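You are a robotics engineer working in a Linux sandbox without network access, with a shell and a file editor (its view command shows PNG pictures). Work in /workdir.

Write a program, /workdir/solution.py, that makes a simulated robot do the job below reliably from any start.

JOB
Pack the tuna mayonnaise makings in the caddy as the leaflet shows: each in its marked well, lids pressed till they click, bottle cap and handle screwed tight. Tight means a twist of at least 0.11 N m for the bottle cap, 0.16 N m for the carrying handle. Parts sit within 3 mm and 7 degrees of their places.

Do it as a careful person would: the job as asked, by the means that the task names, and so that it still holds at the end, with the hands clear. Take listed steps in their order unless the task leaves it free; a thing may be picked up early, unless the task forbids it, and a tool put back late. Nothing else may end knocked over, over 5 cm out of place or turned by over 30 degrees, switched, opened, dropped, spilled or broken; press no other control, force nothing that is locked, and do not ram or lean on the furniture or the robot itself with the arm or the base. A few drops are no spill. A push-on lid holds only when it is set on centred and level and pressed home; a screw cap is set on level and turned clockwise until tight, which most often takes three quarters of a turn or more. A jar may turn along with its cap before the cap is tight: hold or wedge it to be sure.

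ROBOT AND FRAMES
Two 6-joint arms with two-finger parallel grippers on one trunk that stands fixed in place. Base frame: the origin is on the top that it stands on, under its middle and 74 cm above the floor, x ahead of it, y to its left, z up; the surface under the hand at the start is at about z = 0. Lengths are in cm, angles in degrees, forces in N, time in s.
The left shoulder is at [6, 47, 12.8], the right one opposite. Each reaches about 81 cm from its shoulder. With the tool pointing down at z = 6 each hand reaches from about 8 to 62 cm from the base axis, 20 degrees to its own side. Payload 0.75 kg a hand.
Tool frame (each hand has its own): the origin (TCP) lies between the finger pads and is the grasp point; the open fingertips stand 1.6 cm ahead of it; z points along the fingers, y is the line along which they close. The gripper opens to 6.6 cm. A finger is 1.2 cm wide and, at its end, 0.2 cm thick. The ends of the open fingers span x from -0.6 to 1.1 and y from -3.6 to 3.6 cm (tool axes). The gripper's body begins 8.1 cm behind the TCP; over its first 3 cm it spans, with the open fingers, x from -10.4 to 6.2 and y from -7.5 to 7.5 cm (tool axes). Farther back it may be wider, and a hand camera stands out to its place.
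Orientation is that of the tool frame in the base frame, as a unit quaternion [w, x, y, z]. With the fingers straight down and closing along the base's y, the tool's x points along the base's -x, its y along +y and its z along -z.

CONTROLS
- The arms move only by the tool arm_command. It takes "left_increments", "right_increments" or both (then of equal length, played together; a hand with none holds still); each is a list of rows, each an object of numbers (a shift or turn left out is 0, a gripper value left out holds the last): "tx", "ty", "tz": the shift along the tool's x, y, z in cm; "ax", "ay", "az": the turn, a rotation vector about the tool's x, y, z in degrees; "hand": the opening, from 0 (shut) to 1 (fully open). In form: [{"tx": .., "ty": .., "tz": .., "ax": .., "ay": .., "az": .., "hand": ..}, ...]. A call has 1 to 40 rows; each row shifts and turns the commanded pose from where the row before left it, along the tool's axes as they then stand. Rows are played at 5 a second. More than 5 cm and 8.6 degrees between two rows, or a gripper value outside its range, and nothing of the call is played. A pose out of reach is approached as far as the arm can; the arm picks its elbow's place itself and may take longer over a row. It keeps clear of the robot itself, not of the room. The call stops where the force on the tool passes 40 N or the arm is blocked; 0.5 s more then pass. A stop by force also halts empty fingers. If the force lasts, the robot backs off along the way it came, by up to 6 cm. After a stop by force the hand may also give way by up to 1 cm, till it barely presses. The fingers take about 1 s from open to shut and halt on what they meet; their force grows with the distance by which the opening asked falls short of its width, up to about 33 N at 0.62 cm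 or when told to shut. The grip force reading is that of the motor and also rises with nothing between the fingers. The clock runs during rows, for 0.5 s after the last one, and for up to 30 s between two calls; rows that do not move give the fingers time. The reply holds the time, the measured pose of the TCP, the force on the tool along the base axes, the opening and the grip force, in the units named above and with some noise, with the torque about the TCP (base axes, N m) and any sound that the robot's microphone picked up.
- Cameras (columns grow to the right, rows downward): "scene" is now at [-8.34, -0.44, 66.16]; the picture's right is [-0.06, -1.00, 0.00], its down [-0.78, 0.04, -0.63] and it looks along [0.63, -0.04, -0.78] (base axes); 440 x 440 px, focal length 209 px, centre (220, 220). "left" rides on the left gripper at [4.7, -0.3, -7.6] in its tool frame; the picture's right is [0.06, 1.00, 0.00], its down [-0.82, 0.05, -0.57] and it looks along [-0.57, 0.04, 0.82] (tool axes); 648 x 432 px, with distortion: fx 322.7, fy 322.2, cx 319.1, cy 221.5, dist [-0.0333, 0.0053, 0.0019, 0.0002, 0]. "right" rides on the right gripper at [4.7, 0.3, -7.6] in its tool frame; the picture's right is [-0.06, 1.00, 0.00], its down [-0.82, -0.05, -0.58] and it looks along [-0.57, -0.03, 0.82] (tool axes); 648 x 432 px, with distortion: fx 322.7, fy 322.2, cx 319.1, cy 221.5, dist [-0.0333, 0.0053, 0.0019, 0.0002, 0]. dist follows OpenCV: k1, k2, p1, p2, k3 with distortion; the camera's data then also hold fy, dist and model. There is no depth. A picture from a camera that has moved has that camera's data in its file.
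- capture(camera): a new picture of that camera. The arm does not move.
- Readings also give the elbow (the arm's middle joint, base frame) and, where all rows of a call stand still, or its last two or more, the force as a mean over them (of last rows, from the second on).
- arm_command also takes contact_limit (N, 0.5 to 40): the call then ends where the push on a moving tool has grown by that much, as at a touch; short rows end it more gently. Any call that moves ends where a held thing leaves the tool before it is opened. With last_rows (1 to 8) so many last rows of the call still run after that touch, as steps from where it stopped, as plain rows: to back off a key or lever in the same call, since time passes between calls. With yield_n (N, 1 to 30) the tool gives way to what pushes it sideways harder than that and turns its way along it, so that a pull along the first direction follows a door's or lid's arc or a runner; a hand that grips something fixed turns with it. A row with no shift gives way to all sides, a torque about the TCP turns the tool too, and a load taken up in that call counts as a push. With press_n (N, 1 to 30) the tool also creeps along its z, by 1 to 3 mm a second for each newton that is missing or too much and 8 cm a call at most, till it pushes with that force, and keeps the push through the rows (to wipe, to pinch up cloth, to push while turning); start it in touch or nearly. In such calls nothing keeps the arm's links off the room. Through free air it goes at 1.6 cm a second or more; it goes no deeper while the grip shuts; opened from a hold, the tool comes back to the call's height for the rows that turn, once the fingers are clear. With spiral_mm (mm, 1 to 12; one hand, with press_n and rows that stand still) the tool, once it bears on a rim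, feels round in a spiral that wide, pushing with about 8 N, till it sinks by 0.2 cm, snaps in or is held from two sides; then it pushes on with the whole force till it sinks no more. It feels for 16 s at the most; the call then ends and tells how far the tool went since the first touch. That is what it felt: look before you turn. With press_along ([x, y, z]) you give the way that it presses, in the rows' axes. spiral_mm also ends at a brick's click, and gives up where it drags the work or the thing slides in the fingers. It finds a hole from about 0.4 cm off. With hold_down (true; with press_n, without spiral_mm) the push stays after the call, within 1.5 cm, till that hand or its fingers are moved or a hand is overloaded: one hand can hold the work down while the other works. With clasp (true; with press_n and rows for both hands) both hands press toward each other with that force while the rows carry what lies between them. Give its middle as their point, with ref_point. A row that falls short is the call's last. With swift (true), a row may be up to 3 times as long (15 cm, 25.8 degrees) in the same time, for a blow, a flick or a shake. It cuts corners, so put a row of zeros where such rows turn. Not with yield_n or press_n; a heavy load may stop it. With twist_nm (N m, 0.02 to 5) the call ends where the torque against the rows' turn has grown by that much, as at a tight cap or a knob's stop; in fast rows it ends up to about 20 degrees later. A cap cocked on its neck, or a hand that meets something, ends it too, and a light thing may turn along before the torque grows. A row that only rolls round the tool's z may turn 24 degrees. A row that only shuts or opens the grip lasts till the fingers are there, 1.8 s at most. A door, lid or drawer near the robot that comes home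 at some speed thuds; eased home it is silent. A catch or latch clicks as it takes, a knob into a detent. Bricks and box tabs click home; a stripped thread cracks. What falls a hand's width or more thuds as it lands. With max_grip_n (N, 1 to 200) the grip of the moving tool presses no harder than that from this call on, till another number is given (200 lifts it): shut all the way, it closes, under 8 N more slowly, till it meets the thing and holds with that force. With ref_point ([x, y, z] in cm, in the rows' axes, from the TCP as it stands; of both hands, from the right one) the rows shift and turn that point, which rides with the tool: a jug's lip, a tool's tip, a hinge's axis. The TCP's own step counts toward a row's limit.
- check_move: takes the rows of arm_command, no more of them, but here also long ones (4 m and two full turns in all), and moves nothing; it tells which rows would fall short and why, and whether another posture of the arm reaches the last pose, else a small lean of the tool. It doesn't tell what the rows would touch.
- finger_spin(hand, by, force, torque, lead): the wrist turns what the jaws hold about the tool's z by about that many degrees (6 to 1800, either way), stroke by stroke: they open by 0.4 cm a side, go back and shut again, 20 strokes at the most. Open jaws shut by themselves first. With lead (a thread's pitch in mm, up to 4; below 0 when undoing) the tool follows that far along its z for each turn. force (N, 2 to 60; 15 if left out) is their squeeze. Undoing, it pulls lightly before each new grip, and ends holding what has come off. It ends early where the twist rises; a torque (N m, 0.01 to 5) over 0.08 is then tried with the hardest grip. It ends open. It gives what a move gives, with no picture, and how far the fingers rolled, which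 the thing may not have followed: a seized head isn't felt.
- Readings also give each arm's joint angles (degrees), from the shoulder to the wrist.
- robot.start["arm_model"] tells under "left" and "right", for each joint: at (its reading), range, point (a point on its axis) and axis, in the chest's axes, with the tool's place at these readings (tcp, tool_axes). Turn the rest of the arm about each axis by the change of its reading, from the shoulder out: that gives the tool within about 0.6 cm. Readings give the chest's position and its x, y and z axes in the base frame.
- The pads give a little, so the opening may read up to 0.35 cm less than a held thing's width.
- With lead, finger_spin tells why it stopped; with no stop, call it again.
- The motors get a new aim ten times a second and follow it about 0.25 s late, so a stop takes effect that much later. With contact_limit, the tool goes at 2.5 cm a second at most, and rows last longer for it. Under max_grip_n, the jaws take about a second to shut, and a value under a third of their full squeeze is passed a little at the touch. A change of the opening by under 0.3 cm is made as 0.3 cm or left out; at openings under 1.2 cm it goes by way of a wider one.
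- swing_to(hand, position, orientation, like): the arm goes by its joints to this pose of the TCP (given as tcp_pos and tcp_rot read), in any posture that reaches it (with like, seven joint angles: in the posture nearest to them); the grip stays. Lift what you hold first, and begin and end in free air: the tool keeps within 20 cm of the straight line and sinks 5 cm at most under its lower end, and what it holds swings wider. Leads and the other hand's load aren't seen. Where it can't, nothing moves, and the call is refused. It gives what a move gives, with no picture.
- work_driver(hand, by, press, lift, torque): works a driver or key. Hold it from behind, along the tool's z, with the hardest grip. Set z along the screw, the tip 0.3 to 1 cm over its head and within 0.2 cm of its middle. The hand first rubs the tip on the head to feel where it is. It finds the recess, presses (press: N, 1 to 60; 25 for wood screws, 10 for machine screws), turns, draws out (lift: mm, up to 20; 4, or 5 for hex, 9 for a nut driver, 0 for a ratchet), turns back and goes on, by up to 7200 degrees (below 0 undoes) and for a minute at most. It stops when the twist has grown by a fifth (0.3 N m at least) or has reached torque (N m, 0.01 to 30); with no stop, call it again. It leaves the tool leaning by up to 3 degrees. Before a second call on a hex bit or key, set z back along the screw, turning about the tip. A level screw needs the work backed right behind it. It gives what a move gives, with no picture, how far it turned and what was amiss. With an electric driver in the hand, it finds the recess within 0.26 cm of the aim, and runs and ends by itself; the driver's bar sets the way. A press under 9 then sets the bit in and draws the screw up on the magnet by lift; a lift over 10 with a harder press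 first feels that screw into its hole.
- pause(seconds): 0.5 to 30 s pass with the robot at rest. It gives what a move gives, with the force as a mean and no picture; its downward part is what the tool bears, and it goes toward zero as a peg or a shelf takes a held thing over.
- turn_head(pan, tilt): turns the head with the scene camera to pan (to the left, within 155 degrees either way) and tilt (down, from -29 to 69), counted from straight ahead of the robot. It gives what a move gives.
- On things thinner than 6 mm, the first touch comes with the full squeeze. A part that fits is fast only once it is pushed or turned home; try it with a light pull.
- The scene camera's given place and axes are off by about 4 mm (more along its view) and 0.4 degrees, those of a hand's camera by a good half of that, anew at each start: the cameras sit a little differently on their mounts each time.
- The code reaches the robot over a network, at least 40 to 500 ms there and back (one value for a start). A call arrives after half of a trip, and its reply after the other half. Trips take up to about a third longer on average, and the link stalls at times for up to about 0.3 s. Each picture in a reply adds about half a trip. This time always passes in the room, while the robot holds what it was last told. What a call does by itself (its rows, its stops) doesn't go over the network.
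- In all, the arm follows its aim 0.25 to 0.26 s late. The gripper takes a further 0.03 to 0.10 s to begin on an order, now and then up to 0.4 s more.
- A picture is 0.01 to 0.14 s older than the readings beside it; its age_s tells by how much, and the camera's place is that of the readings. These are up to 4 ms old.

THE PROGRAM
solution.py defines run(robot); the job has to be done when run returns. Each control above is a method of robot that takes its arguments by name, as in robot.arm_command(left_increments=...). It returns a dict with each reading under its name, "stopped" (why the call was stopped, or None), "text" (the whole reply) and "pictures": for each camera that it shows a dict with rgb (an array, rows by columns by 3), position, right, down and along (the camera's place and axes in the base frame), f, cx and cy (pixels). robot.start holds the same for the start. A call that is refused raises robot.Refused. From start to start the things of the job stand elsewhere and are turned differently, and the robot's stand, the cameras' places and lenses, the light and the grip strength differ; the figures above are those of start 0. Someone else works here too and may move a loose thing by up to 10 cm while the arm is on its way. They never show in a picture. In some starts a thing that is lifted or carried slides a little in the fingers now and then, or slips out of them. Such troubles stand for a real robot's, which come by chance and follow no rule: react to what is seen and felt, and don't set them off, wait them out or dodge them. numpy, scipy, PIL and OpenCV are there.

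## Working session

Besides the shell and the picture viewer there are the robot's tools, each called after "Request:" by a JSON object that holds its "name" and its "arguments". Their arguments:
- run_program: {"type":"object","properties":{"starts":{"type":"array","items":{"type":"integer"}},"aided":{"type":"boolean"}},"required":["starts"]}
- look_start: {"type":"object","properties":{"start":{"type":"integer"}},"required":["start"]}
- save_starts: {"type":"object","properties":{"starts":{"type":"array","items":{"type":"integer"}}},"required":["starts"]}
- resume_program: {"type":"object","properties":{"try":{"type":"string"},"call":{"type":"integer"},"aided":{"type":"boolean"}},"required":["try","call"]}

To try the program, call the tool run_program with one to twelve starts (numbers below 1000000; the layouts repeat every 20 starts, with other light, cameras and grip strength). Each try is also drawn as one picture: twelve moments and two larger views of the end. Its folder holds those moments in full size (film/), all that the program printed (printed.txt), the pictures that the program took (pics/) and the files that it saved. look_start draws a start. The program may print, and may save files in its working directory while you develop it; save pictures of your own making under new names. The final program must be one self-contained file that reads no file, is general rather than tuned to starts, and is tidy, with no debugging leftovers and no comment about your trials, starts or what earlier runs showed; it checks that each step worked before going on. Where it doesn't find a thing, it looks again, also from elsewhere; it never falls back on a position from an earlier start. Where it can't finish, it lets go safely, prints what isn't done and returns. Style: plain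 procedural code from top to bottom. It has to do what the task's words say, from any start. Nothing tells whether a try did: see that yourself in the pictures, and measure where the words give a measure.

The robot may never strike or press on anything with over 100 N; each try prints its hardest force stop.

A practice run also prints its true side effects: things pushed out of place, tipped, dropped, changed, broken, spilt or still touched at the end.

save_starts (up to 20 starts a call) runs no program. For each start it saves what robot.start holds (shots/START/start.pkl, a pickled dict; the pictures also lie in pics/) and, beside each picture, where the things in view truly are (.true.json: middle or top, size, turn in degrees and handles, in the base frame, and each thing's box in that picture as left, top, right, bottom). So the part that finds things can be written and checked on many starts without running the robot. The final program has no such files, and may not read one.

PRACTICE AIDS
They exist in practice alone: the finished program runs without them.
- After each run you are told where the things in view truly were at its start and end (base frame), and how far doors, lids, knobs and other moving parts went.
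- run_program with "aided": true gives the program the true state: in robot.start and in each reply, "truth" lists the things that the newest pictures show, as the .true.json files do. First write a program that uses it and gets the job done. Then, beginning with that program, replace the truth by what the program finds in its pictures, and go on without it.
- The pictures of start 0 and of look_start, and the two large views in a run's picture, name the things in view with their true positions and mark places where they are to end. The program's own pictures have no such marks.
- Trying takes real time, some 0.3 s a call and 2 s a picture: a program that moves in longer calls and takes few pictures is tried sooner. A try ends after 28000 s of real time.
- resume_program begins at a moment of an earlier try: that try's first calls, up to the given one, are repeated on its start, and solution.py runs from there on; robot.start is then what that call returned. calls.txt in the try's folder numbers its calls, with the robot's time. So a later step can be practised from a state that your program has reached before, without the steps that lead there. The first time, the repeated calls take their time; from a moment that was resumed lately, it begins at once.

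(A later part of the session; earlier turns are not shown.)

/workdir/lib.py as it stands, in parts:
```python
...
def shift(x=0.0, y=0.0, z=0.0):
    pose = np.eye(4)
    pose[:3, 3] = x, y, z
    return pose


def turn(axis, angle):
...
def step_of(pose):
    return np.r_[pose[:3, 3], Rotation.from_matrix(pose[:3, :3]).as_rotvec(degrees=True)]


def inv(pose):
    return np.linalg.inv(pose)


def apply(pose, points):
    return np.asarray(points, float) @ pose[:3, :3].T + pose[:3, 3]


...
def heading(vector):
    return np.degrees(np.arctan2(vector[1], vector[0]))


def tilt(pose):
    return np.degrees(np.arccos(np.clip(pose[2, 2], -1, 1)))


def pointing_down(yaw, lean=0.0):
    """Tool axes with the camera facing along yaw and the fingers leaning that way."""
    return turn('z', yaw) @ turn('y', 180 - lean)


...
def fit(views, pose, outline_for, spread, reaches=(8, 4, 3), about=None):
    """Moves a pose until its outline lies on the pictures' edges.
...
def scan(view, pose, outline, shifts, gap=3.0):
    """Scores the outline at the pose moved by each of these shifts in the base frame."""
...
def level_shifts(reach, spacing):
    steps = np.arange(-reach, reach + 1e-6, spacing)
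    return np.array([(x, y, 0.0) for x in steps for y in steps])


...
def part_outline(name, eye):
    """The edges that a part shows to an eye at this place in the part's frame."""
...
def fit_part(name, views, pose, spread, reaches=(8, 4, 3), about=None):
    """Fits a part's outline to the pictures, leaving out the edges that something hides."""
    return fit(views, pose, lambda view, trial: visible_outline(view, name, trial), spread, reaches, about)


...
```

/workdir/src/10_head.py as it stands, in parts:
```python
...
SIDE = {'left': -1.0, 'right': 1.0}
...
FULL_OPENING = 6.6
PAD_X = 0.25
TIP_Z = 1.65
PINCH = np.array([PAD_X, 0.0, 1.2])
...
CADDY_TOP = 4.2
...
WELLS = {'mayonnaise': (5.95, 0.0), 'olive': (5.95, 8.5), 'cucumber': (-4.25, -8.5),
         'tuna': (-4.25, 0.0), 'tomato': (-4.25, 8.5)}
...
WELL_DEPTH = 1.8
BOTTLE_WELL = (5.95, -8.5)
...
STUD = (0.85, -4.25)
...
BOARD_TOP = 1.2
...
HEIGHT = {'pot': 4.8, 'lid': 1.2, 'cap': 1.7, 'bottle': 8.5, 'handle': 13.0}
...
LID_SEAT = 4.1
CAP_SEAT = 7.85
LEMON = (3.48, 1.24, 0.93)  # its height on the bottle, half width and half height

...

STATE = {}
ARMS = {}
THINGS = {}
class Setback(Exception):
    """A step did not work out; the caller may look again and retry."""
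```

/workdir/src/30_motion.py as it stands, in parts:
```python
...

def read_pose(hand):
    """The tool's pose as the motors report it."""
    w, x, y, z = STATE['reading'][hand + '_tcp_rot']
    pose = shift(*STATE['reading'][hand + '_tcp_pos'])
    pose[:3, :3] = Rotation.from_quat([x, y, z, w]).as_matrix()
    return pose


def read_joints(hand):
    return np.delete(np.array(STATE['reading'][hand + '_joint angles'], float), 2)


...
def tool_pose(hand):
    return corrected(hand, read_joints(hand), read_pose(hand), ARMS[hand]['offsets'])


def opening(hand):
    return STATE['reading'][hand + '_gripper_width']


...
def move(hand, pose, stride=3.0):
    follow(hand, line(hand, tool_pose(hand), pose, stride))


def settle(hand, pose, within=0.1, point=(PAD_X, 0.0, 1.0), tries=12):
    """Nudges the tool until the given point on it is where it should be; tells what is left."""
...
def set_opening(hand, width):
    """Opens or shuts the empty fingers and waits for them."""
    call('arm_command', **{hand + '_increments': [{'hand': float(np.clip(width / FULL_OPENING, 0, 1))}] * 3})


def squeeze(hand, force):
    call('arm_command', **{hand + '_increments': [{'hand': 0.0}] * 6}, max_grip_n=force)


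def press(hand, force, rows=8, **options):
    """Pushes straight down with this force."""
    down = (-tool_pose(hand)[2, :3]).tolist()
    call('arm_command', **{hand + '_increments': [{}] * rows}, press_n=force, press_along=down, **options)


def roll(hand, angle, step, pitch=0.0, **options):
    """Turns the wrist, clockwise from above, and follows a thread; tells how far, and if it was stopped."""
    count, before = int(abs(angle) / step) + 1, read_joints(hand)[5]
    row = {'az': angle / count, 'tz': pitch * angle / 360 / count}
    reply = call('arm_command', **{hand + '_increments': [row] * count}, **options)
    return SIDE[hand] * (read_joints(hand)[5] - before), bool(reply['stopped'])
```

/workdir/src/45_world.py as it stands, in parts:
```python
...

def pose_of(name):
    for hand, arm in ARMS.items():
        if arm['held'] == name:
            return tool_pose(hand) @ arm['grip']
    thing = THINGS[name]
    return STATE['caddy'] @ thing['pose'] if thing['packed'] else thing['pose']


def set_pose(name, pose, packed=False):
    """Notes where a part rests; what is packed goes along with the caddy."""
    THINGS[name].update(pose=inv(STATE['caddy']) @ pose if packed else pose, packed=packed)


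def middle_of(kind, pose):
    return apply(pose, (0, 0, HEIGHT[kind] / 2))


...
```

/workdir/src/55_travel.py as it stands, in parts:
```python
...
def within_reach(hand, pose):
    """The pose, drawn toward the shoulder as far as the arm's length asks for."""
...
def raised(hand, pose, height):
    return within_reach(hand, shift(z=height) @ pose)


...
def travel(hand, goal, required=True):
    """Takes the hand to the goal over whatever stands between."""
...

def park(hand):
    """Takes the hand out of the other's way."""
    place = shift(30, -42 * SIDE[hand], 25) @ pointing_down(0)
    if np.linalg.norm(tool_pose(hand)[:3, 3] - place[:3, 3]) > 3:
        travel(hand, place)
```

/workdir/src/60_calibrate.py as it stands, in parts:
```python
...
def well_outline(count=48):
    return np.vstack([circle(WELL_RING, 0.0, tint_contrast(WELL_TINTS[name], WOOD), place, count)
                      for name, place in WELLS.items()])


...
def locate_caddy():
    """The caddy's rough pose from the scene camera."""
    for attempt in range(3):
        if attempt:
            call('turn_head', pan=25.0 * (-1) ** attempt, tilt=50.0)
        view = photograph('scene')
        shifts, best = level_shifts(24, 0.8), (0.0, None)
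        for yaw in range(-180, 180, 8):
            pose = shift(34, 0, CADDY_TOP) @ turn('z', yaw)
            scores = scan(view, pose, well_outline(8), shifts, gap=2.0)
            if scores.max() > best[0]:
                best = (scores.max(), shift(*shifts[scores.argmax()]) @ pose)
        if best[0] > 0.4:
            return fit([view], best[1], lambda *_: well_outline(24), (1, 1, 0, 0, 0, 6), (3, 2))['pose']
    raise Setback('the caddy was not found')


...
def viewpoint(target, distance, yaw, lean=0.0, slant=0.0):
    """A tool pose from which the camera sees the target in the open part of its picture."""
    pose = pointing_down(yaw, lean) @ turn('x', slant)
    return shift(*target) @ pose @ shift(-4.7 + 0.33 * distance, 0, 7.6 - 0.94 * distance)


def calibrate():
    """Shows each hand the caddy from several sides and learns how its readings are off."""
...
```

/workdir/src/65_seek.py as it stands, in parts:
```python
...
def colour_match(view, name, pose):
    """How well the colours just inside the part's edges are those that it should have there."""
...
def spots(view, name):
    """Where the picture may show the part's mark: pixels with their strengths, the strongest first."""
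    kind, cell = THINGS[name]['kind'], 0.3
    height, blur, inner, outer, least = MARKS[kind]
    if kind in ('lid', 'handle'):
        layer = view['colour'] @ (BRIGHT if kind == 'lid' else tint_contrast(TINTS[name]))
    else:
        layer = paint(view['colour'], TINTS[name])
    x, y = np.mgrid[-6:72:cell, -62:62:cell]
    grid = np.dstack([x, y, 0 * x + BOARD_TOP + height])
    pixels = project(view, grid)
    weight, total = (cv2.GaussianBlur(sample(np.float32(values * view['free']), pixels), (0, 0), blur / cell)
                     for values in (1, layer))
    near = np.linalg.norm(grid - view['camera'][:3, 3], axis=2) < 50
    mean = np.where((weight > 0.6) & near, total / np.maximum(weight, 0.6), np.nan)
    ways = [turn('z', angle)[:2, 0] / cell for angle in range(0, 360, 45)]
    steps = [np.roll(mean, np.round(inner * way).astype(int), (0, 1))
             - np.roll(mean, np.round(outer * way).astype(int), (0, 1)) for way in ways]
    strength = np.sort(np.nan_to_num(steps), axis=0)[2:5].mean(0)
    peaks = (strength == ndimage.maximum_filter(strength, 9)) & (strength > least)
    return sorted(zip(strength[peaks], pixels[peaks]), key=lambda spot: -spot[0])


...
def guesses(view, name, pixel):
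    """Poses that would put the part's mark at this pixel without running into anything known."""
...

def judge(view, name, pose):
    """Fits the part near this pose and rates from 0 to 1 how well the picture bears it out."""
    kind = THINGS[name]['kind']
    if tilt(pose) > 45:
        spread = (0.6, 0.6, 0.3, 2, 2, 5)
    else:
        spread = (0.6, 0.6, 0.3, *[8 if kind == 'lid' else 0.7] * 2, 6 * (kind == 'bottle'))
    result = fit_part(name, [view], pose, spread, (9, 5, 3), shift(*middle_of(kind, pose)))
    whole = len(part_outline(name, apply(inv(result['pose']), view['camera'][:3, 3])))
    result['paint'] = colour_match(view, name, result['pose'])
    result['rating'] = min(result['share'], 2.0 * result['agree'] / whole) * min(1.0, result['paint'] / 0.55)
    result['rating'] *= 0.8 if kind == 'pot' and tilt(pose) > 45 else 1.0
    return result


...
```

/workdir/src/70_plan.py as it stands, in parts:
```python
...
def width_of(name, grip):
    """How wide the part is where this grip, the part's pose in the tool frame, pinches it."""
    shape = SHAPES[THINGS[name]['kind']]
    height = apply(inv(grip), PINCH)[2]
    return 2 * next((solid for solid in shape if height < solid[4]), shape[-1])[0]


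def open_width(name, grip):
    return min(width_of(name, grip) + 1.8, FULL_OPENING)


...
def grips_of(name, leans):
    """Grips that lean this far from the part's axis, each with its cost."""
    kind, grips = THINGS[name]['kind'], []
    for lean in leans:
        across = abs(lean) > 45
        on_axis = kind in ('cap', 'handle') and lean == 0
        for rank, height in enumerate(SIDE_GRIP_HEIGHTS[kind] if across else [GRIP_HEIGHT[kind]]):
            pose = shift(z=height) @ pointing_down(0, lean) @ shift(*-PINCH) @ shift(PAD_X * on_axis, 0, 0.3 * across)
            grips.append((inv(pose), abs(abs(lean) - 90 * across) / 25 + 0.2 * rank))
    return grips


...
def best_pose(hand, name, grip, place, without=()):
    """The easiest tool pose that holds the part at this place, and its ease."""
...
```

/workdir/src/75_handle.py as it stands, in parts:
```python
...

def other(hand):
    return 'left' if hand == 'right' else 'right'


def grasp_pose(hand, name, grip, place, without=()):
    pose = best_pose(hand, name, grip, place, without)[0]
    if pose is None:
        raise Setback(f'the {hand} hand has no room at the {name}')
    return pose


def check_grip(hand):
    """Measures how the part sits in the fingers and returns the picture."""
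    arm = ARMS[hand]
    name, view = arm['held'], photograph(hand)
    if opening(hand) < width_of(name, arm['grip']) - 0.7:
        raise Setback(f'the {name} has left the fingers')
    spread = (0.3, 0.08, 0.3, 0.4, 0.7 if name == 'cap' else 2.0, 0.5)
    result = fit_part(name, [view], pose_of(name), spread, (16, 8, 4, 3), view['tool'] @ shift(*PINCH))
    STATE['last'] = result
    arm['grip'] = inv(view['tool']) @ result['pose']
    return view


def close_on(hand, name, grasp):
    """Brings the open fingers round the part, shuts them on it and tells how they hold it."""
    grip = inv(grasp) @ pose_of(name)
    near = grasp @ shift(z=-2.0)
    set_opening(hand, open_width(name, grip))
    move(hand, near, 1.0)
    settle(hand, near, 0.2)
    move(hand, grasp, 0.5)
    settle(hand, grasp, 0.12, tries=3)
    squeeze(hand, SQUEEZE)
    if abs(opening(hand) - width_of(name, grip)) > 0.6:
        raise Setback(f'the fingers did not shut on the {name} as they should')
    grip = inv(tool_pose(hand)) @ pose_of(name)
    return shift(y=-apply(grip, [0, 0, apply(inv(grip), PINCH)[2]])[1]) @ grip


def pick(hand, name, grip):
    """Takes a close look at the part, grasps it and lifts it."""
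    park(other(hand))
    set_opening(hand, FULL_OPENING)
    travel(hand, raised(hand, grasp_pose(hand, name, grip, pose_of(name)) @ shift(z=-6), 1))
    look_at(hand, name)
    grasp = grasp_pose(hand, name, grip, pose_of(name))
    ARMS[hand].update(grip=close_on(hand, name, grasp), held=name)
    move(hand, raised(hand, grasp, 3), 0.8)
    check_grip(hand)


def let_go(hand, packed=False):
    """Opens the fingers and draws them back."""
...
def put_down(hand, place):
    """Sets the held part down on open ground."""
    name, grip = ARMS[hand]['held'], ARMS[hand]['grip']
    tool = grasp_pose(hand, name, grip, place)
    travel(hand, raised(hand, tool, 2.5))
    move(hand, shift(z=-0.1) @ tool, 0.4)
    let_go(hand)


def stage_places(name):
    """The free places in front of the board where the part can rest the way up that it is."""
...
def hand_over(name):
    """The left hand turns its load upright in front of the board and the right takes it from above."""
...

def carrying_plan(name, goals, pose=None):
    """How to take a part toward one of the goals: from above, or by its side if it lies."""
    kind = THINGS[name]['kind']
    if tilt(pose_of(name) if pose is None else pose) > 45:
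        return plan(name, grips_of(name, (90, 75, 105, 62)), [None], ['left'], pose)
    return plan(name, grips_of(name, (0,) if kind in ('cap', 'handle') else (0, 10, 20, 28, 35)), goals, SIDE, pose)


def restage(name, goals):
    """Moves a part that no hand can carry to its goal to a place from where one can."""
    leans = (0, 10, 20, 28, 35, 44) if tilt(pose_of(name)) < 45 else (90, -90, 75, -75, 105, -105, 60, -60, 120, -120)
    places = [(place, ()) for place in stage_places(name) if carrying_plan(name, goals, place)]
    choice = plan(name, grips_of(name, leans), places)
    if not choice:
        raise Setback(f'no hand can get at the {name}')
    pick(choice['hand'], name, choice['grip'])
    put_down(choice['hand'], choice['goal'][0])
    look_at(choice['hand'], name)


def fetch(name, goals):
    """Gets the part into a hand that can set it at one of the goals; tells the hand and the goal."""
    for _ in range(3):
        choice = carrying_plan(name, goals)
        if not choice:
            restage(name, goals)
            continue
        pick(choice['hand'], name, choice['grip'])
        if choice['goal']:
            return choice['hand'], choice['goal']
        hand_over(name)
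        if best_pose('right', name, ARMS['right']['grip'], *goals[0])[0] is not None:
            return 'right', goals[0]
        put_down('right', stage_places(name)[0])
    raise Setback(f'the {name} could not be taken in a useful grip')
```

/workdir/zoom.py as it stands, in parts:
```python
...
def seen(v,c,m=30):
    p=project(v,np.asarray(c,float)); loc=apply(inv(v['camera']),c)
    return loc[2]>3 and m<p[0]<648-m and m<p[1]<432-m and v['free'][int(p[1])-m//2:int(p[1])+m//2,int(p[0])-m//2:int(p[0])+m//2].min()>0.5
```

View /workdir/v/a.png

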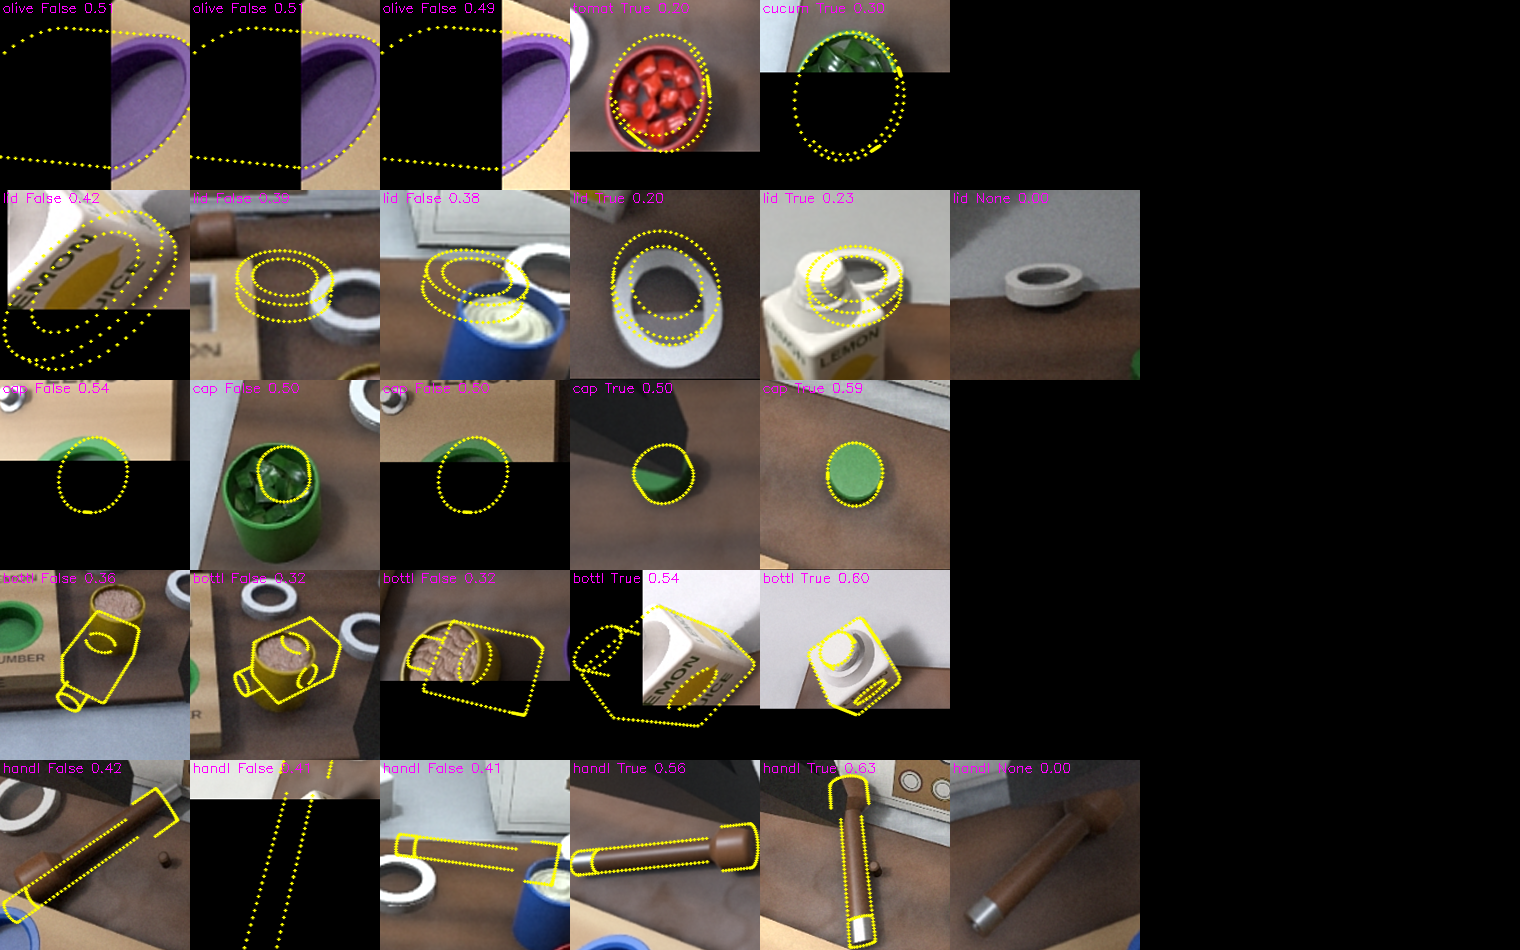

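```bash
cd /workdir && python3 - <<'EOF'
s=open('src/65_seek.py').read()
a=s.index("def judge(")
s=s[:a]+'''def likelihood(name, pose):
    return 0.8 if THINGS[name]['kind'] == 'pot' and tilt(pose) > 45 else 1.0


def judge(view, name, pose, slack=1.0):
    """Fits the part near this pose and rates from 0 to 1 how well the picture bears it out."""
    kind = THINGS[name]['kind']
    lean = 8.0 if kind == 'lid' else slack * (2.0 if tilt(pose) > 3 else 0.5)
    spread = (0.6, 0.6, min(0.25 * slack, 0.8), lean, lean, 5.0 * (kind == 'bottle' or tilt(pose) > 45))
    result = fit_part(name, [view], pose, spread, (9, 5, 3), shift(*middle_of(kind, pose)))
    pose = result['pose']
    whole = len(part_outline(name, apply(inv(pose), view['camera'][:3, 3])))
    result['paint'] = colour_match(view, name, pose)
    edges = min(result['share'], 1.6 * result['agree'] / whole)
    result['rating'] = edges * min(1.0, result['paint'] / 0.55) * likelihood(name, pose)
    return result


def best_match(view, name, poses, reach):
    """The best fit of the part within reach of any of these poses."""
    shifts, ranked = level_shifts(reach, 0.25), []
    for pose in poses:
        outline = part_outline(name, apply(inv(pose), view['camera'][:3, 3]))
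        distance = np.linalg.norm(pose[:3, 3] - view['camera'][:3, 3])
        scores = scan(view, pose, outline[::2], shifts, gap=max(2.0, 70 / distance))
        ranked.append((scores.max() * likelihood(name, pose), shift(*shifts[scores.argmax()]) @ pose))
    ranked.sort(key=lambda entry: -entry[0])
    results = [judge(view, name, pose) for score, pose in ranked[:4] if score > max(0.08, 0.7 * ranked[0][0])]
    return max(results, key=rating, default=None)


def rating(result):
    return result['rating'] if result else 0.0


def identify(name, views):
    """The fit of the part that these pictures bear out best; None if they show nothing like it."""
    candidates = [(strength, view, pixel) for view in views for strength, pixel in spots(view, name)]
    best, tried = None, 0
    for _, view, pixel in sorted(candidates, key=lambda candidate: -candidate[0]):
        poses = guesses(view, name, pixel)
        tried += bool(poses)
        result = best_match(view, name, poses, 2.0 if THINGS[name]['kind'] == 'pot' else 1.0)
        best = max(best, result, key=rating)
        if rating(best) > 0.78 - 0.004 * tried or tried > 60:
            break
    return best
'''
s=s.replace("    return sorted(zip(strength[peaks], pixels[peaks]), key=lambda spot: -spot[0])","    return list(zip(strength[peaks], pixels[peaks]))").replace('pixels with their strengths, the strongest first."""','pixels with their strengths."""')
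open('src/65_seek.py','w').write(s)

s=open('src/10_head.py').read()
s=s.replace("CAP_SEAT = 7.85\n","""# For what is screwed on: its foot's height when set on and when tight, its pitch, and the twist to reach.
THREADS = {'cap': (7.8, 7.2, 0.3, 0.14), 'handle': (0.7, 0.2, 0.125, 0.19)}
""")
s=s.replace("STATE = {}","""# Where the left hand looks for parts, the right one likewise on its side: place, yaw and lean.
SURVEY = [((-16, 14), 0, 5), ((-2, 28), 0, 5), ((10, 28), 0, 5), ((22, 28), 0, 5), ((16, 9), -75, 10), ((17, -1), -55, 22)]
SECOND_LOOKS = [((0, 3), -50, 12), ((14, 18), -20, 5), ((3, 19), -70, 5), ((15, 36), -60, 5), ((-6, 38), 40, 5),
                ((26, 33), 30, 10), ((15, 4), 0, 15), ((-16, 2), -60, 5), ((-16, 28), 0, 5), ((8, 46), 30, 10)]
CONVINCING = 0.55

STATE = {}""")
open('src/10_head.py','w').write(s)

s=open('src/60_calibrate.py').read()
s=s.replace('''    """The caddy's rough pose from the scene camera."""''','''    """Finds the caddy roughly with the scene camera."""''')
s=s.replace("""            return fit([view], best[1], lambda *_: well_outline(24), (1, 1, 0, 0, 0, 6), (3, 2))['pose']
""","""            pose = fit([view], best[1], lambda *_: well_outline(24), (1, 1, 0, 0, 0, 6), (3, 2))['pose']
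            return STATE.update(caddy=pose, table=pose @ shift(z=-CADDY_TOP))
""")
open('src/60_calibrate.py','w').write(s)
EOF
cat > src/72_look.py <<'EOF'
# ---------------------------------------------------------------- looking

def outlooks(table):
    """The hands and poses for a table of places to look at, each with its place."""
    for hand, side in SIDE.items():
        for (x, y), yaw, lean in table:
            target = apply(STATE['table'], (x, -side * y, BOARD_TOP))
            yield hand, within_reach(hand, viewpoint(target, 30, -side * yaw, lean)), target


def look_from(hand, pose):
    """The picture from this pose in a list; an empty list if the hand cannot go there."""
    park(other(hand))
    if not ARMS[hand]['held'] and opening(hand) < FULL_OPENING - 0.3:
        set_opening(hand, FULL_OPENING)
    return [photograph(hand)] if travel(hand, pose, required=False) else []


def survey():
    """Looks over the whole table and notes where the parts are."""
    views = [view for hand, pose, _ in outlooks(SURVEY) for view in look_from(hand, pose)]
    for name in THINGS:
        result = identify(name, views) if pose_of(name) is None else None
        if rating(result) > CONVINCING:
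            set_pose(name, result['pose'])


def search(name):
    """Looks for a part from one place after another, beginning where it was last seen."""
    near, best = THINGS[name]['last seen'], None
    stations = list(outlooks(SECOND_LOOKS + SURVEY))
    if near is not None:
        hand = 'left' if near[1] > 0 else 'right'
        yaw = heading(near - ARMS[hand]['shoulder'])
        stations += [(hand, within_reach(hand, viewpoint(near * (1, 1, 0), 32, yaw, 12)), near)]
        stations.sort(key=lambda station: np.linalg.norm(station[2] - near))
    for count, (hand, pose, _) in enumerate(stations):
        best = max(best, identify(name, look_from(hand, pose)), key=rating)
        if rating(best) > max(0.65 - 0.02 * count, CONVINCING):
            break
    if rating(best) < 0.45:
        raise Setback(f'the {name} was not found')
    set_pose(name, best['pose'])


def lose(name):
    THINGS[name].update({'last seen': pose_of(name)[:3, 3], 'pose': None, 'packed': False})


def look_at(view, name):
    """Corrects a part's pose by a close picture of where it should be."""
    before, packed = pose_of(name), THINGS[name]['packed']
    result = max(judge(view, name, before), best_match(view, name, [before], 1.25), key=rating)
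    if rating(result) < 0.5:
        result = max(result, judge(view, name, result['pose'], 12.0), key=rating)
    STATE['last'] = result
    if rating(result) > (0.25 if packed else 0.4):
        return set_pose(name, result['pose'], packed)
    lose(name)
    result = identify(name, [view])
    if rating(result) > CONVINCING:
        set_pose(name, result['pose'])
    raise Setback(f'the {name} is not where it was')


def resight_caddy(view):
    """Brings the caddy's pose up to date and tells by what motion it has changed."""
    before = STATE['caddy']
    level = shift(before[0, 3], before[1, 3], CADDY_TOP) @ turn('z', heading(before[:3, 0]))
    result = fit([view], level, caddy_outline, (0.4, 0.4, 0.15, 0.1, 0.1, 0.7), (12, 6, 3))
    STATE['last'] = result
    if result['share'] < 0.4 or result['agree'] < 20:
        STATE['caddy in doubt'] = True
        raise Setback('the caddy is not where it was')
    STATE['caddy'] = result['pose']
    return result['pose'] @ inv(before)


def refind_caddy():
    """Seeks the caddy all round the place where it was."""
    for hand, yaw in (('right', 20), ('left', -20), ('right', 70), ('left', -70)):
        for view in look_from(hand, within_reach(hand, viewpoint(STATE['caddy'][:3, 3], 30, yaw, 8))):
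            start, shifts = STATE['caddy'], level_shifts(12, 0.5)
            poses = [start @ turn('z', angle) for angle in range(-40, 41, 4)]
            scores = np.array([scan(view, pose, well_outline(16), shifts, gap=4.0) for pose in poses])
            k, j = np.unravel_index(scores.argmax(), scores.shape)
            STATE['caddy'] = shift(*shifts[j]) @ poses[k]
            for _ in range(2):
                result = fit([view], STATE['caddy'], caddy_outline, (1, 1, 0.1, 0.1, 0.1, 4), (10, 5, 3))
                STATE['caddy'] = result['pose']
            if result['share'] > 0.6 and result['agree'] > 80:
                STATE['caddy in doubt'] = False
                return
            STATE['caddy'] = start
    raise Setback('the caddy was not found again')
EOF
python3 - <<'EOF'
s=open('/workdir/src/75_handle.py').read()
s=s.replace('''def other(hand):
    return 'left' if hand == 'right' else 'right'


''','')
s=s.replace('''    spread = (0.3, 0.08, 0.3, 0.4, 0.7 if name == 'cap' else 2.0, 0.5)
    result = fit_part(name, [view], pose_of(name), spread, (16, 8, 4, 3), view['tool'] @ shift(*PINCH))
    STATE['last'] = result
''','''    spread, pinch = np.array([0.3, 0.08, 0.3, 0.4, 2.0, 0.5]), view['tool'] @ shift(*PINCH)
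    result = fit_part(name, [view], pose_of(name), spread, (16, 8, 4, 3), pinch)
    if result['share'] < 0.6:
        slid = [pinch @ shift(z=slide) @ turn('y', lean) @ inv(pinch) @ pose_of(name)
                for slide in (0.0, 0.5, 1.0) for lean in (-10, 0, 10)]
        trials = [fit_part(name, [view], pose, 1.5 * spread, (16, 8, 4, 3), pinch) for pose in slid]
        best = max(trials, key=lambda trial: trial['share'])
        result = best if best['share'] > result['share'] + 0.1 else result
    STATE['last'] = result
''')
s=s.replace('''    settle(hand, near, 0.2)
    move(hand, grasp, 0.5)
''','''    settle(hand, near, 0.2)
    if not ARMS[other(hand)]['held']:
        before = pose_of(name)
        look_at(photograph(hand), name)
        change = middle_of(THINGS[name]['kind'], pose_of(name)) - middle_of(THINGS[name]['kind'], before)
        if np.linalg.norm(change) > 0.6:
            raise Setback(f'the {name} has shifted')
        grasp = shift(*change) @ grasp
    move(hand, grasp, 0.5)
''')
s=s.replace("""    look_at(hand, name)
    grasp =""","""    look_at(photograph(hand), name)
    grasp =""").replace("    look_at(choice['hand'], name)","    look_at(photograph(choice['hand']), name)")
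a=s.index("def fetch(")
s=s[:a]+'''def fetch(name, goal):
    """Gets the part into a hand that can set it at the goal, and tells which hand that is."""
    for _ in range(4):
        hand = holder(name)
        if hand and tilt(pose_of(name)) > 45:
            if hand == 'left' and ARMS[hand]['grip'][0, 2] < -0.7:
                hand_over(name)
            else:
                set_aside(hand)
            hand = holder(name)
        if hand and fits_grip(hand, goal):
            return hand
        if hand:
            set_aside(hand)
        if pose_of(name) is None:
            search(name)
        choice = carrying_plan(name, goal)
        if choice:
            pick(choice['hand'], name, choice['grip'])
        else:
            restage(name, goal)
    raise Setback(f'the {name} could not be taken in a useful grip')
'''
s=s.replace('''def carrying_plan(name, goals, pose=None):
    """How to take a part toward one of the goals: from above, or by its side if it lies."""''','''def set_aside(hand):
    """Puts the held part down in front of the board and looks where it has come to rest."""
    name = ARMS[hand]['held']
    places = [place for place in stage_places(name) if best_pose(hand, name, ARMS[hand]['grip'], place)[0] is not None]
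    if not places:
        raise Setback(f'there is no free place for the {name}')
    put_down(hand, places[0])


def fits_grip(hand, goal):
    """Whether the hand can set its load at the goal as it holds it; a thread needs a straight hand."""
    name, grip = ARMS[hand]['held'], ARMS[hand]['grip']
    return (name not in THREADS or tilt(grip) > 174) and best_pose(hand, name, grip, *goal)[0] is not None


def carrying_plan(name, goal, pose=None):
    """How to take a part toward its goal: from above, or by its side if it lies."""''')
s=s.replace("""    kind = THINGS[name]['kind']
    if tilt(pose_of(name) if""","""    if tilt(pose_of(name) if""").replace("(0,) if kind in ('cap', 'handle') else (0, 10, 20, 28, 35)), goals, SIDE, pose)","(0,) if name in THREADS else (0, 10, 20, 28, 35)), [goal], SIDE, pose)")
s=s.replace("def restage(name, goals):","def restage(name, goal):").replace("carrying_plan(name, goals, place)","carrying_plan(name, goal, place)")
s=s.replace("""    put_down(choice['hand'], choice['goal'][0])
    look_at(photograph(choice['hand']), name)
""","""    put_down(choice['hand'], choice['goal'][0])
""").replace('''    move(hand, shift(z=-0.1) @ tool, 0.4)
    let_go(hand)
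''','''    move(hand, shift(z=-0.1) @ tool, 0.4)
    let_go(hand)
    look_at(photograph(hand), name)
''').replace('"""Sets the held part down on open ground."""','"""Sets the held part down on open ground and looks where it has come to rest."""').replace('"""Puts the held part down in front of the board and looks where it has come to rest."""','"""Puts the held part down in front of the board."""')
s=s.replace('''    travel(hand, raised(hand, tool, 2.5))
    move(hand, shift(z=-0.1)''','''    travel(hand, raised(hand, tool, 2.5))
    place = tool @ grip
    check_grip(hand)
    tool = place @ inv(ARMS[hand]['grip'])
    move(hand, shift(z=-0.1)''')
open('/workdir/src/75_handle.py','w').write(s)
s=open('/workdir/src/70_plan.py').read()
s=s.replace("on_axis = kind in ('cap', 'handle') and lean == 0","on_axis = name in THREADS and lean == 0").replace("SIDE_GRIP_HEIGHTS[kind] if across","SIDE_GRIP_HEIGHTS.get(kind, ()) if across")
open('/workdir/src/70_plan.py','w').write(s)
s=open('/workdir/src/45_world.py').read()
s=s.replace('''def pose_of(name):
    for hand, arm in ARMS.items():
        if arm['held'] == name:
            return tool_pose(hand) @ arm['grip']
    thing = THINGS[name]
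''','''def holder(name):
    return next((hand for hand, arm in ARMS.items() if arm['held'] == name), None)


def pose_of(name):
    """Where a part is; None if that is not known."""
    hand, thing = holder(name), THINGS[name]
    if hand:
        return tool_pose(hand) @ ARMS[hand]['grip']
''')
open('/workdir/src/45_world.py','w').write(s)
s=open('/workdir/src/30_motion.py').read()
s=s.replace('def read_pose(hand):','''def other(hand):
    return 'left' if hand == 'right' else 'right'


def read_pose(hand):''')
open('/workdir/src/30_motion.py','w').write(s)
s=open('/workdir/src/55_travel.py').read()
s=s.replace("""    place = shift(30, -42 * SIDE[hand], 25) @ pointing_down(0)
    if np.linalg.norm(tool_pose(hand)[:3, 3] - place[:3, 3]) > 3:
        travel(hand, place)
""","""    place = parking_pose(hand)
    if np.linalg.norm(tool_pose(hand)[:3, 3] - place[:3, 3]) > 3:
        travel(hand, place)
""").replace('def park(hand):','''def parking_pose(hand):
    return shift(30, -42 * SIDE[hand], 25) @ pointing_down(0)


def park(hand):''')
open('/workdir/src/55_travel.py','w').write(s)
EOF
cat > src/80_fitting.py <<'EOF'
# ---------------------------------------------------------------- fitting the parts

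def bring(hand, goal, mouth):
    """Carries the held part until its foot hovers over the mouth, which is that far above its seat."""
    arm = ARMS[hand]
    tool = grasp_pose(hand, arm['held'], arm['grip'], *goal)
    seat = tool @ arm['grip']
    park(other(hand))
    travel(hand, raised(hand, tool, mouth + 4.5))
    seat = resight_caddy(check_grip(hand)) @ seat
    hover = shift(z=mouth + 0.7) @ seat @ inv(arm['grip'])
    move(hand, hover, 1.0)
    check_grip(hand)
    settle(hand, shift(z=mouth + 0.4) @ seat @ inv(arm['grip']), 0.07, arm['grip'][:3, 3])
    return seat


def height_over(hand, seat):
    return pose_of(ARMS[hand]['held'])[2, 3] - seat[2, 3]


def lower(hand, seat, height):
    """Lowers the held part to this height over its seat and tells how far above that it stays."""
    move(hand, shift(z=height) @ seat @ inv(ARMS[hand]['grip']), 0.3)
    return height_over(hand, seat) - height


def release_at(hand, seat):
    """Lets the part go and looks at it; tells how far beside and above its seat it is, and how tilted."""
    name = ARMS[hand]['held']
    let_go(hand, packed=True)
    view = photograph(hand)
    seat = resight_caddy(view) @ seat
    look_at(view, name)
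    miss = inv(seat) @ pose_of(name)
    return np.hypot(miss[0, 3], miss[1, 3]), miss[2, 3], tilt(miss)


def unpack(name, why):
    set_pose(name, pose_of(name))
    raise Setback(f'the {name} {why}')


def pack_in_well(name):
    """Stands a pot or the bottle in its well."""
    well = shift(*WELLS.get(name, BOTTLE_WELL), -WELL_DEPTH)
    hand = fetch(name, (STATE['caddy'] @ well, ()))
    seat = bring(hand, (STATE['caddy'] @ well, ()), WELL_DEPTH)
    if lower(hand, seat, WELL_DEPTH - 0.8) > 0.3:
        press(hand, 5, spiral_mm=3)
        if height_over(hand, seat) > WELL_DEPTH - 0.7:
            raise Setback(f'the {name} does not enter its well')
    else:
        lower(hand, seat, 0.0)
    beside, above, lean = release_at(hand, seat)
    if beside > 0.55 or above > 0.7 or lean > 6:
        unpack(name, 'does not stand in its well')
    offset = np.clip(0.6 * (THINGS[name]['pose'] - well)[:2, 3], -0.12, 0.12)
    THINGS[name]['pose'] = shift(*offset) @ well @ turn('z', heading(THINGS[name]['pose'][:2, 0]))


def choose_lid(goal):
    """The loose lid that is easiest to bring to this goal."""
    loose = [name for name, thing in THINGS.items() if thing['kind'] == 'lid' and not thing['packed']]
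    known = [name for name in loose if pose_of(name) is not None]
    held = [name for name in known if holder(name)]
    if held or len(known) < len(loose):
        return (held + [name for name in loose if name not in known])[0]
    return max(known, key=lambda name: (carrying_plan(name, goal) or {'ease': -9})['ease'])


def press_lid(hand, name, heard_before):
    """Presses on the lid's middle with shut fingers, harder each time, and tells if it has clicked."""
    def clicked():
        return any('snap' in sound or 'click' in sound for sound in STATE['sounds'][heard_before:])

    top = tool_pose(hand)
    top[:3, 3] += apply(pose_of(name), (0, 0, HEIGHT['lid'] + 0.6)) - apply(top, (PAD_X, 0, TIP_Z))
    set_opening(hand, 0)
    move(hand, top, 1.0)
    settle(hand, top, 0.15)
    for force in (10, 16, 22, 27, 30):
        press(hand, force, 10)
        if clicked():
            break
    move(hand, raised(hand, top, 5), 1.0)
    return clicked()


def close_pot(pot):
    """Sets a lid on the pot and presses it home."""
    name = choose_lid((pose_of(pot) @ shift(z=LID_SEAT), (pot,)))
    hand = fetch(name, (pose_of(pot) @ shift(z=LID_SEAT), (pot,)))
    seat = bring(hand, (pose_of(pot) @ shift(z=LID_SEAT), (pot,)), 0.7)
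    heard_before = len(STATE['sounds'])
    lower(hand, seat, 0.1)
    press(hand, 5)
    beside, above, lean = release_at(hand, seat)
    if beside > 0.5 or lean > 8:
        unpack(name, f'does not lie true on the {pot} pot')
    if not press_lid(hand, name, heard_before):
        unpack(name, f'did not click on the {pot} pot')


def screw_tight(hand, seat):
    """Turns the held part clockwise in strokes until it holds against the twist; tells how far it went."""
    name, grip = ARMS[hand]['held'], ARMS[hand]['grip']
    pitch, twist = THREADS[name][2:]
    axis = shift(seat[0, 3], seat[1, 3], tool_pose(hand)[2, 3]) @ pointing_down(0)
    turned, resisted = 0.0, False
    while turned < 2400:
        squeeze(hand, 200)
        if opening(hand) < width_of(name, grip) - 0.7:
            raise Setback(f'the {name} has left the fingers')
        if resisted:
            angle, stopped = roll(hand, 30, 2, pitch, twist_nm=twist)
            turned += angle
            if stopped and angle < 12:
                return turned
        angle, resisted = roll(hand, 150 - SIDE[hand] * read_joints(hand)[5], 8, pitch, twist_nm=twist)
        turned += max(angle, 10.0)
        set_opening(hand, open_width(name, grip))
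        roll(hand, -150 - SIDE[hand] * read_joints(hand)[5], 22)
        spin = heading((inv(axis) @ tool_pose(hand))[:2, 0])
        settle(hand, axis @ shift(z=pitch * turned / 360) @ turn('z', spin), 0.1, (0, 0, 1))
    return None


def screw_on(name, base):
    """Sets the cap on the bottle, or the handle on the stud, and screws it tight."""
    def goal():
        foot = pose_of(base) if base in THINGS else STATE['caddy'] @ shift(*STUD)
        return foot @ shift(z=THREADS[name][0]), (base,)

    hand = fetch(name, goal())
    seat = bring(hand, goal(), 0.8)
    lower(hand, seat, 0.3)
    press(hand, 5)
    if height_over(hand, seat) > 0.35:
        press(hand, 5, spiral_mm=3)
    miss = pose_of(name)[:3, 3] - seat[:3, 3]
    if np.hypot(miss[0], miss[1]) > 0.5 or abs(miss[2]) > 0.4:
        raise Setback(f'the {name} does not sit on the {base}')
    turned = screw_tight(hand, seat)
    tight = seat @ shift(z=THREADS[name][1] - THREADS[name][0])
    ARMS[hand]['grip'] = inv(tool_pose(hand)) @ tight
    beside, above, lean = release_at(hand, tight)
    print('    screwed', name, turned, beside, above, lean)
    if beside > 0.6 or lean > 7:
        unpack(name, f'has not taken on the {base}')
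    if turned is None or (turned < 250 and above > 0.3):
        print(f'Not sure: the {name} may not be tight.')
EOF
cat > src/90_run.py <<'EOF'
# ---------------------------------------------------------------- the job

def begin(robot):
    STATE.clear()
    STATE.update({'robot': robot, 'reading': robot.start, 'sounds': [], 'caddy in doubt': False})
    for hand in SIDE:
        shoulder = np.add(robot.start['chest position'], robot.start['arm_model'][hand]['point'][1])
        ARMS[hand] = {'shoulder': shoulder, 'offsets': np.zeros(6), 'mount': np.zeros(6),
                      'lead': np.zeros(6), 'held': None}
    kinds = {**{name: 'pot' for name in WELLS}, 'bottle': 'bottle', 'cap': 'cap',
             **{f'lid {number}': 'lid' for number in range(1, 6)}, 'handle': 'handle'}
    for name, kind in kinds.items():
        THINGS[name] = {'kind': kind, 'pose': None, 'packed': False, 'last seen': None}


def get_ready():
    """Finds the caddy, calibrates both hands on it and finds the parts."""
    for hand in SIDE:
        move(hand, parking_pose(hand))
    locate_caddy()
    calibrate()
    survey()
    for name in THINGS:
        if pose_of(name) is None:
            try:
                search(name)
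            except Setback as setback:
                print(f'Setback: {setback}.')


def regroup():
    """After a setback: notes what has left the fingers and lifts the hands clear."""
    call('pause', seconds=1.0)
    for hand, arm in ARMS.items():
        name = arm['held']
        if name and abs(opening(hand) - width_of(name, arm['grip'])) > 0.7:
            lose(name)
            arm['held'] = None
        low = tool_pose(hand)[2, 3] < 20
        if low and not arm['held']:
            set_opening(hand, min(opening(hand) + 1.5, FULL_OPENING))
        if low:
            move(hand, raised(hand, tool_pose(hand), 5), 1.0)
    if STATE['caddy in doubt']:
        refind_caddy()


def persist(step, *arguments):
    """Tries a step until it works, a few times at the most; tells if it did."""
    for attempt in range(6):
        try:
            if attempt:
                regroup()
            step(*arguments)
            return True
        except Setback as setback:
            print(f'Setback: {setback}.')
    return False


def clear_away():
    """Sets down whatever is still held and takes the hands out of the way."""
    for hand in SIDE:
        if ARMS[hand]['held']:
            set_aside(hand)
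        park(hand)


def run(robot):
    begin(robot)
    steps = [('finding the caddy and the parts', get_ready)]
    steps += [(f'the {name} pot in its well', pack_in_well, name) for name in WELLS]
    steps += [(f'the lid on the {name} pot', close_pot, name) for name in ('olive', 'cucumber', 'tomato', 'mayonnaise', 'tuna')]
    steps += [('the bottle in its well', pack_in_well, 'bottle'), ('the cap on the bottle', screw_on, 'cap', 'bottle'),
              ('the handle on its stud', screw_on, 'handle', 'stud')]
    while steps and persist(*steps[0][1:]):
        steps.pop(0)
    if 'caddy' in STATE:
        persist(clear_away)
    print('Not done: ' + ', '.join(step[0] for step in steps) + '.' if steps else 'The caddy is packed.')
EOF
cat > dev/log.py <<'EOF'
import pickle, os, time, sys
np.set_printoptions(precision=2, suppress=True, linewidth=200)
DEV = {'calls': 0, 'truth': None, 'log': open('log.txt', 'w', buffering=1)}
def log(*a): print('[%d]' % DEV['calls'], *a, file=DEV['log'])
_print = print
def print(*a, **k):
    _print(*a, **k)
    if 'file' not in k: _print('[%d] >>' % DEV['calls'], *a, file=DEV['log'])
_photograph, _call = photograph, call
def call(control, **arguments):
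    reply = _call(control, **arguments)
    DEV['calls'] += control != 'check_move'
    if control == 'capture': DEV['raw'] = reply['pictures'][arguments['camera']]; DEV['truth'] = reply.get('truth')
    if reply.get('stopped') and 'twist_nm' not in arguments: log('STOP', control, reply['stopped'])
    for l in reply['text'].split('\n'):
        if l.startswith('heard'): log(l)
    return reply
def photograph(camera):
    view = _photograph(camera)
    os.makedirs('views', exist_ok=True)
    raw = dict(DEV['raw']); raw['rgb'] = cv2.imencode('.png', raw['rgb'])[1]
    pickle.dump(dict(raw=raw, camera=camera, reading={k: v for k, v in STATE['reading'].items() if k not in ('pictures', 'truth')},
                     truth=DEV['truth'], arms=ARMS, things=THINGS, tag=DEV.get('tag'),
                     state={k: v for k, v in STATE.items() if k not in ('robot', 'reading')}), open('views/%04d.pkl' % DEV['calls'], 'wb'))
    return view
def kind_of(n): return 'pot' if n.endswith(' pot') else {'pot lid':'lid','bottle cap':'cap','lemon juice bottle':'bottle','carrying handle':'handle'}.get(n)
def true_frame():
    if 'true_caddy' not in STATE:
        c = [t for t in DEV['truth'] if t['name'] == 'wooden caddy']
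        if not c: return np.eye(4)
        STATE['true_caddy'] = shift(31.75, round(c[0]['centre'][1]), 4.2)
    return STATE['table'] @ shift(z=CADDY_TOP) @ inv(STATE['true_caddy'])
def tell(name, truth=None):
    truth = truth or DEV['truth']; P = pose_of(name)
    if P is None: return name + ' unknown'
    k = THINGS[name]['kind']; mine = middle_of(k, P); best = None
    for t in truth or ():
        if kind_of(t['name']) == k and (k != 'pot' or name in t['name']):
            c = apply(true_frame(), t['centre']); d = np.linalg.norm(c - mine)
            if best is None or d < best[0]: best = (d, c, t)
    if best is None: return '%s mine %s tilt %.1f' % (name, mine, tilt(P))
    return '%s true %s t%d | err %s tilt %.1f' % (name, best[2]['centre'], best[2]['tilt'], mine - best[1], tilt(P))
def _q():
    r = STATE.get('last'); return '%d/%.2f/%.2f' % (r['agree'], r['share'], r.get('rating', 0)) if r else '-'
def _wrap(fn, after, before=None):
    orig = globals()[fn]
    def w(*a, **k):
        if before: before(*a, **k)
        r = orig(*a, **k)
        if after: after(r, *a, **k)
        return r
    globals()[fn] = w
def _tag(t): DEV['tag'] = t
def _step(step, *a):
    _tag(step.__name__); log('==', step.__name__, *a, 'cpu %.0f t %.0f' % (time.process_time(), STATE['reading']['time_s']))
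    pickle.dump(dict(arms=ARMS, things=THINGS, state={k: v for k, v in STATE.items() if k not in ('robot', 'reading')}), open('state_%d.pkl' % DEV['calls'], 'wb'))
_wrap('persist', None, _step)
_wrap('calibrate', lambda r: log('cal', ARMS['left']['offsets'], ARMS['right']['offsets'], step_of(STATE['caddy'])), lambda: _tag('cal'))
_wrap('survey', lambda r: [log('survey', tell(n, STATE['robot'].start.get('truth'))) for n in THINGS], lambda: _tag('survey'))
_wrap('identify', lambda r, name, views: log('identify', name, len(views), '%.2f' % rating(r), r and middle_of(THINGS[name]['kind'], r['pose'])))
_wrap('search', lambda r, name: log('found', tell(name)), lambda name: log('search', name))
_wrap('lose', None, lambda name: log('LOSE', _q(), tell(name)))
_wrap('look_at', lambda r, view, name: log('look', _q(), tell(name)))
_wrap('check_grip', lambda r, hand: log('grip', _q(), tell(ARMS[hand]['held'])))
_wrap('pick', None, lambda hand, name, grip: log('pick', hand, name, 'lean %.0f' % (180 - tilt(grip))))
_wrap('close_on', lambda r, hand, name, grasp: log('closed', opening(hand), 'q', read_joints(hand)))
_wrap('resight_caddy', lambda r, view: log('caddy', _q(), step_of(inv(STATE['table'] @ shift(z=CADDY_TOP)) @ STATE['caddy'])))
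_wrap('lower', lambda r, hand, seat, h: log('lower %.1f lag %.2f' % (h, r), pose_of(ARMS[hand]['held'])[:2, 3] - seat[:2, 3]))
_wrap('press', lambda r, hand, f, *a, **k: log('press', f, k or '', STATE['reading'][hand + '_force'], apply(inv(STATE['caddy']), tool_pose(hand)[:3, 3])))
_wrap('roll', lambda r, hand, angle, step, *a, **k: k and log('roll %.0f' % r[0], r[1], STATE['reading'][hand + '_moment'], apply(inv(STATE['caddy']), tool_pose(hand)[:3, 3])))
_wrap('release_at', lambda r, hand, seat: log('released beside %.2f above %.2f lean %.1f' % r))
for _f in ('restage', 'hand_over', 'set_aside', 'refind_caddy', 'regroup'): _wrap(_f, None, lambda *a, _f=_f: log('--', _f, *a[:1]))
EOF
./build.sh dev/log.py
```

```text
(no output)
```

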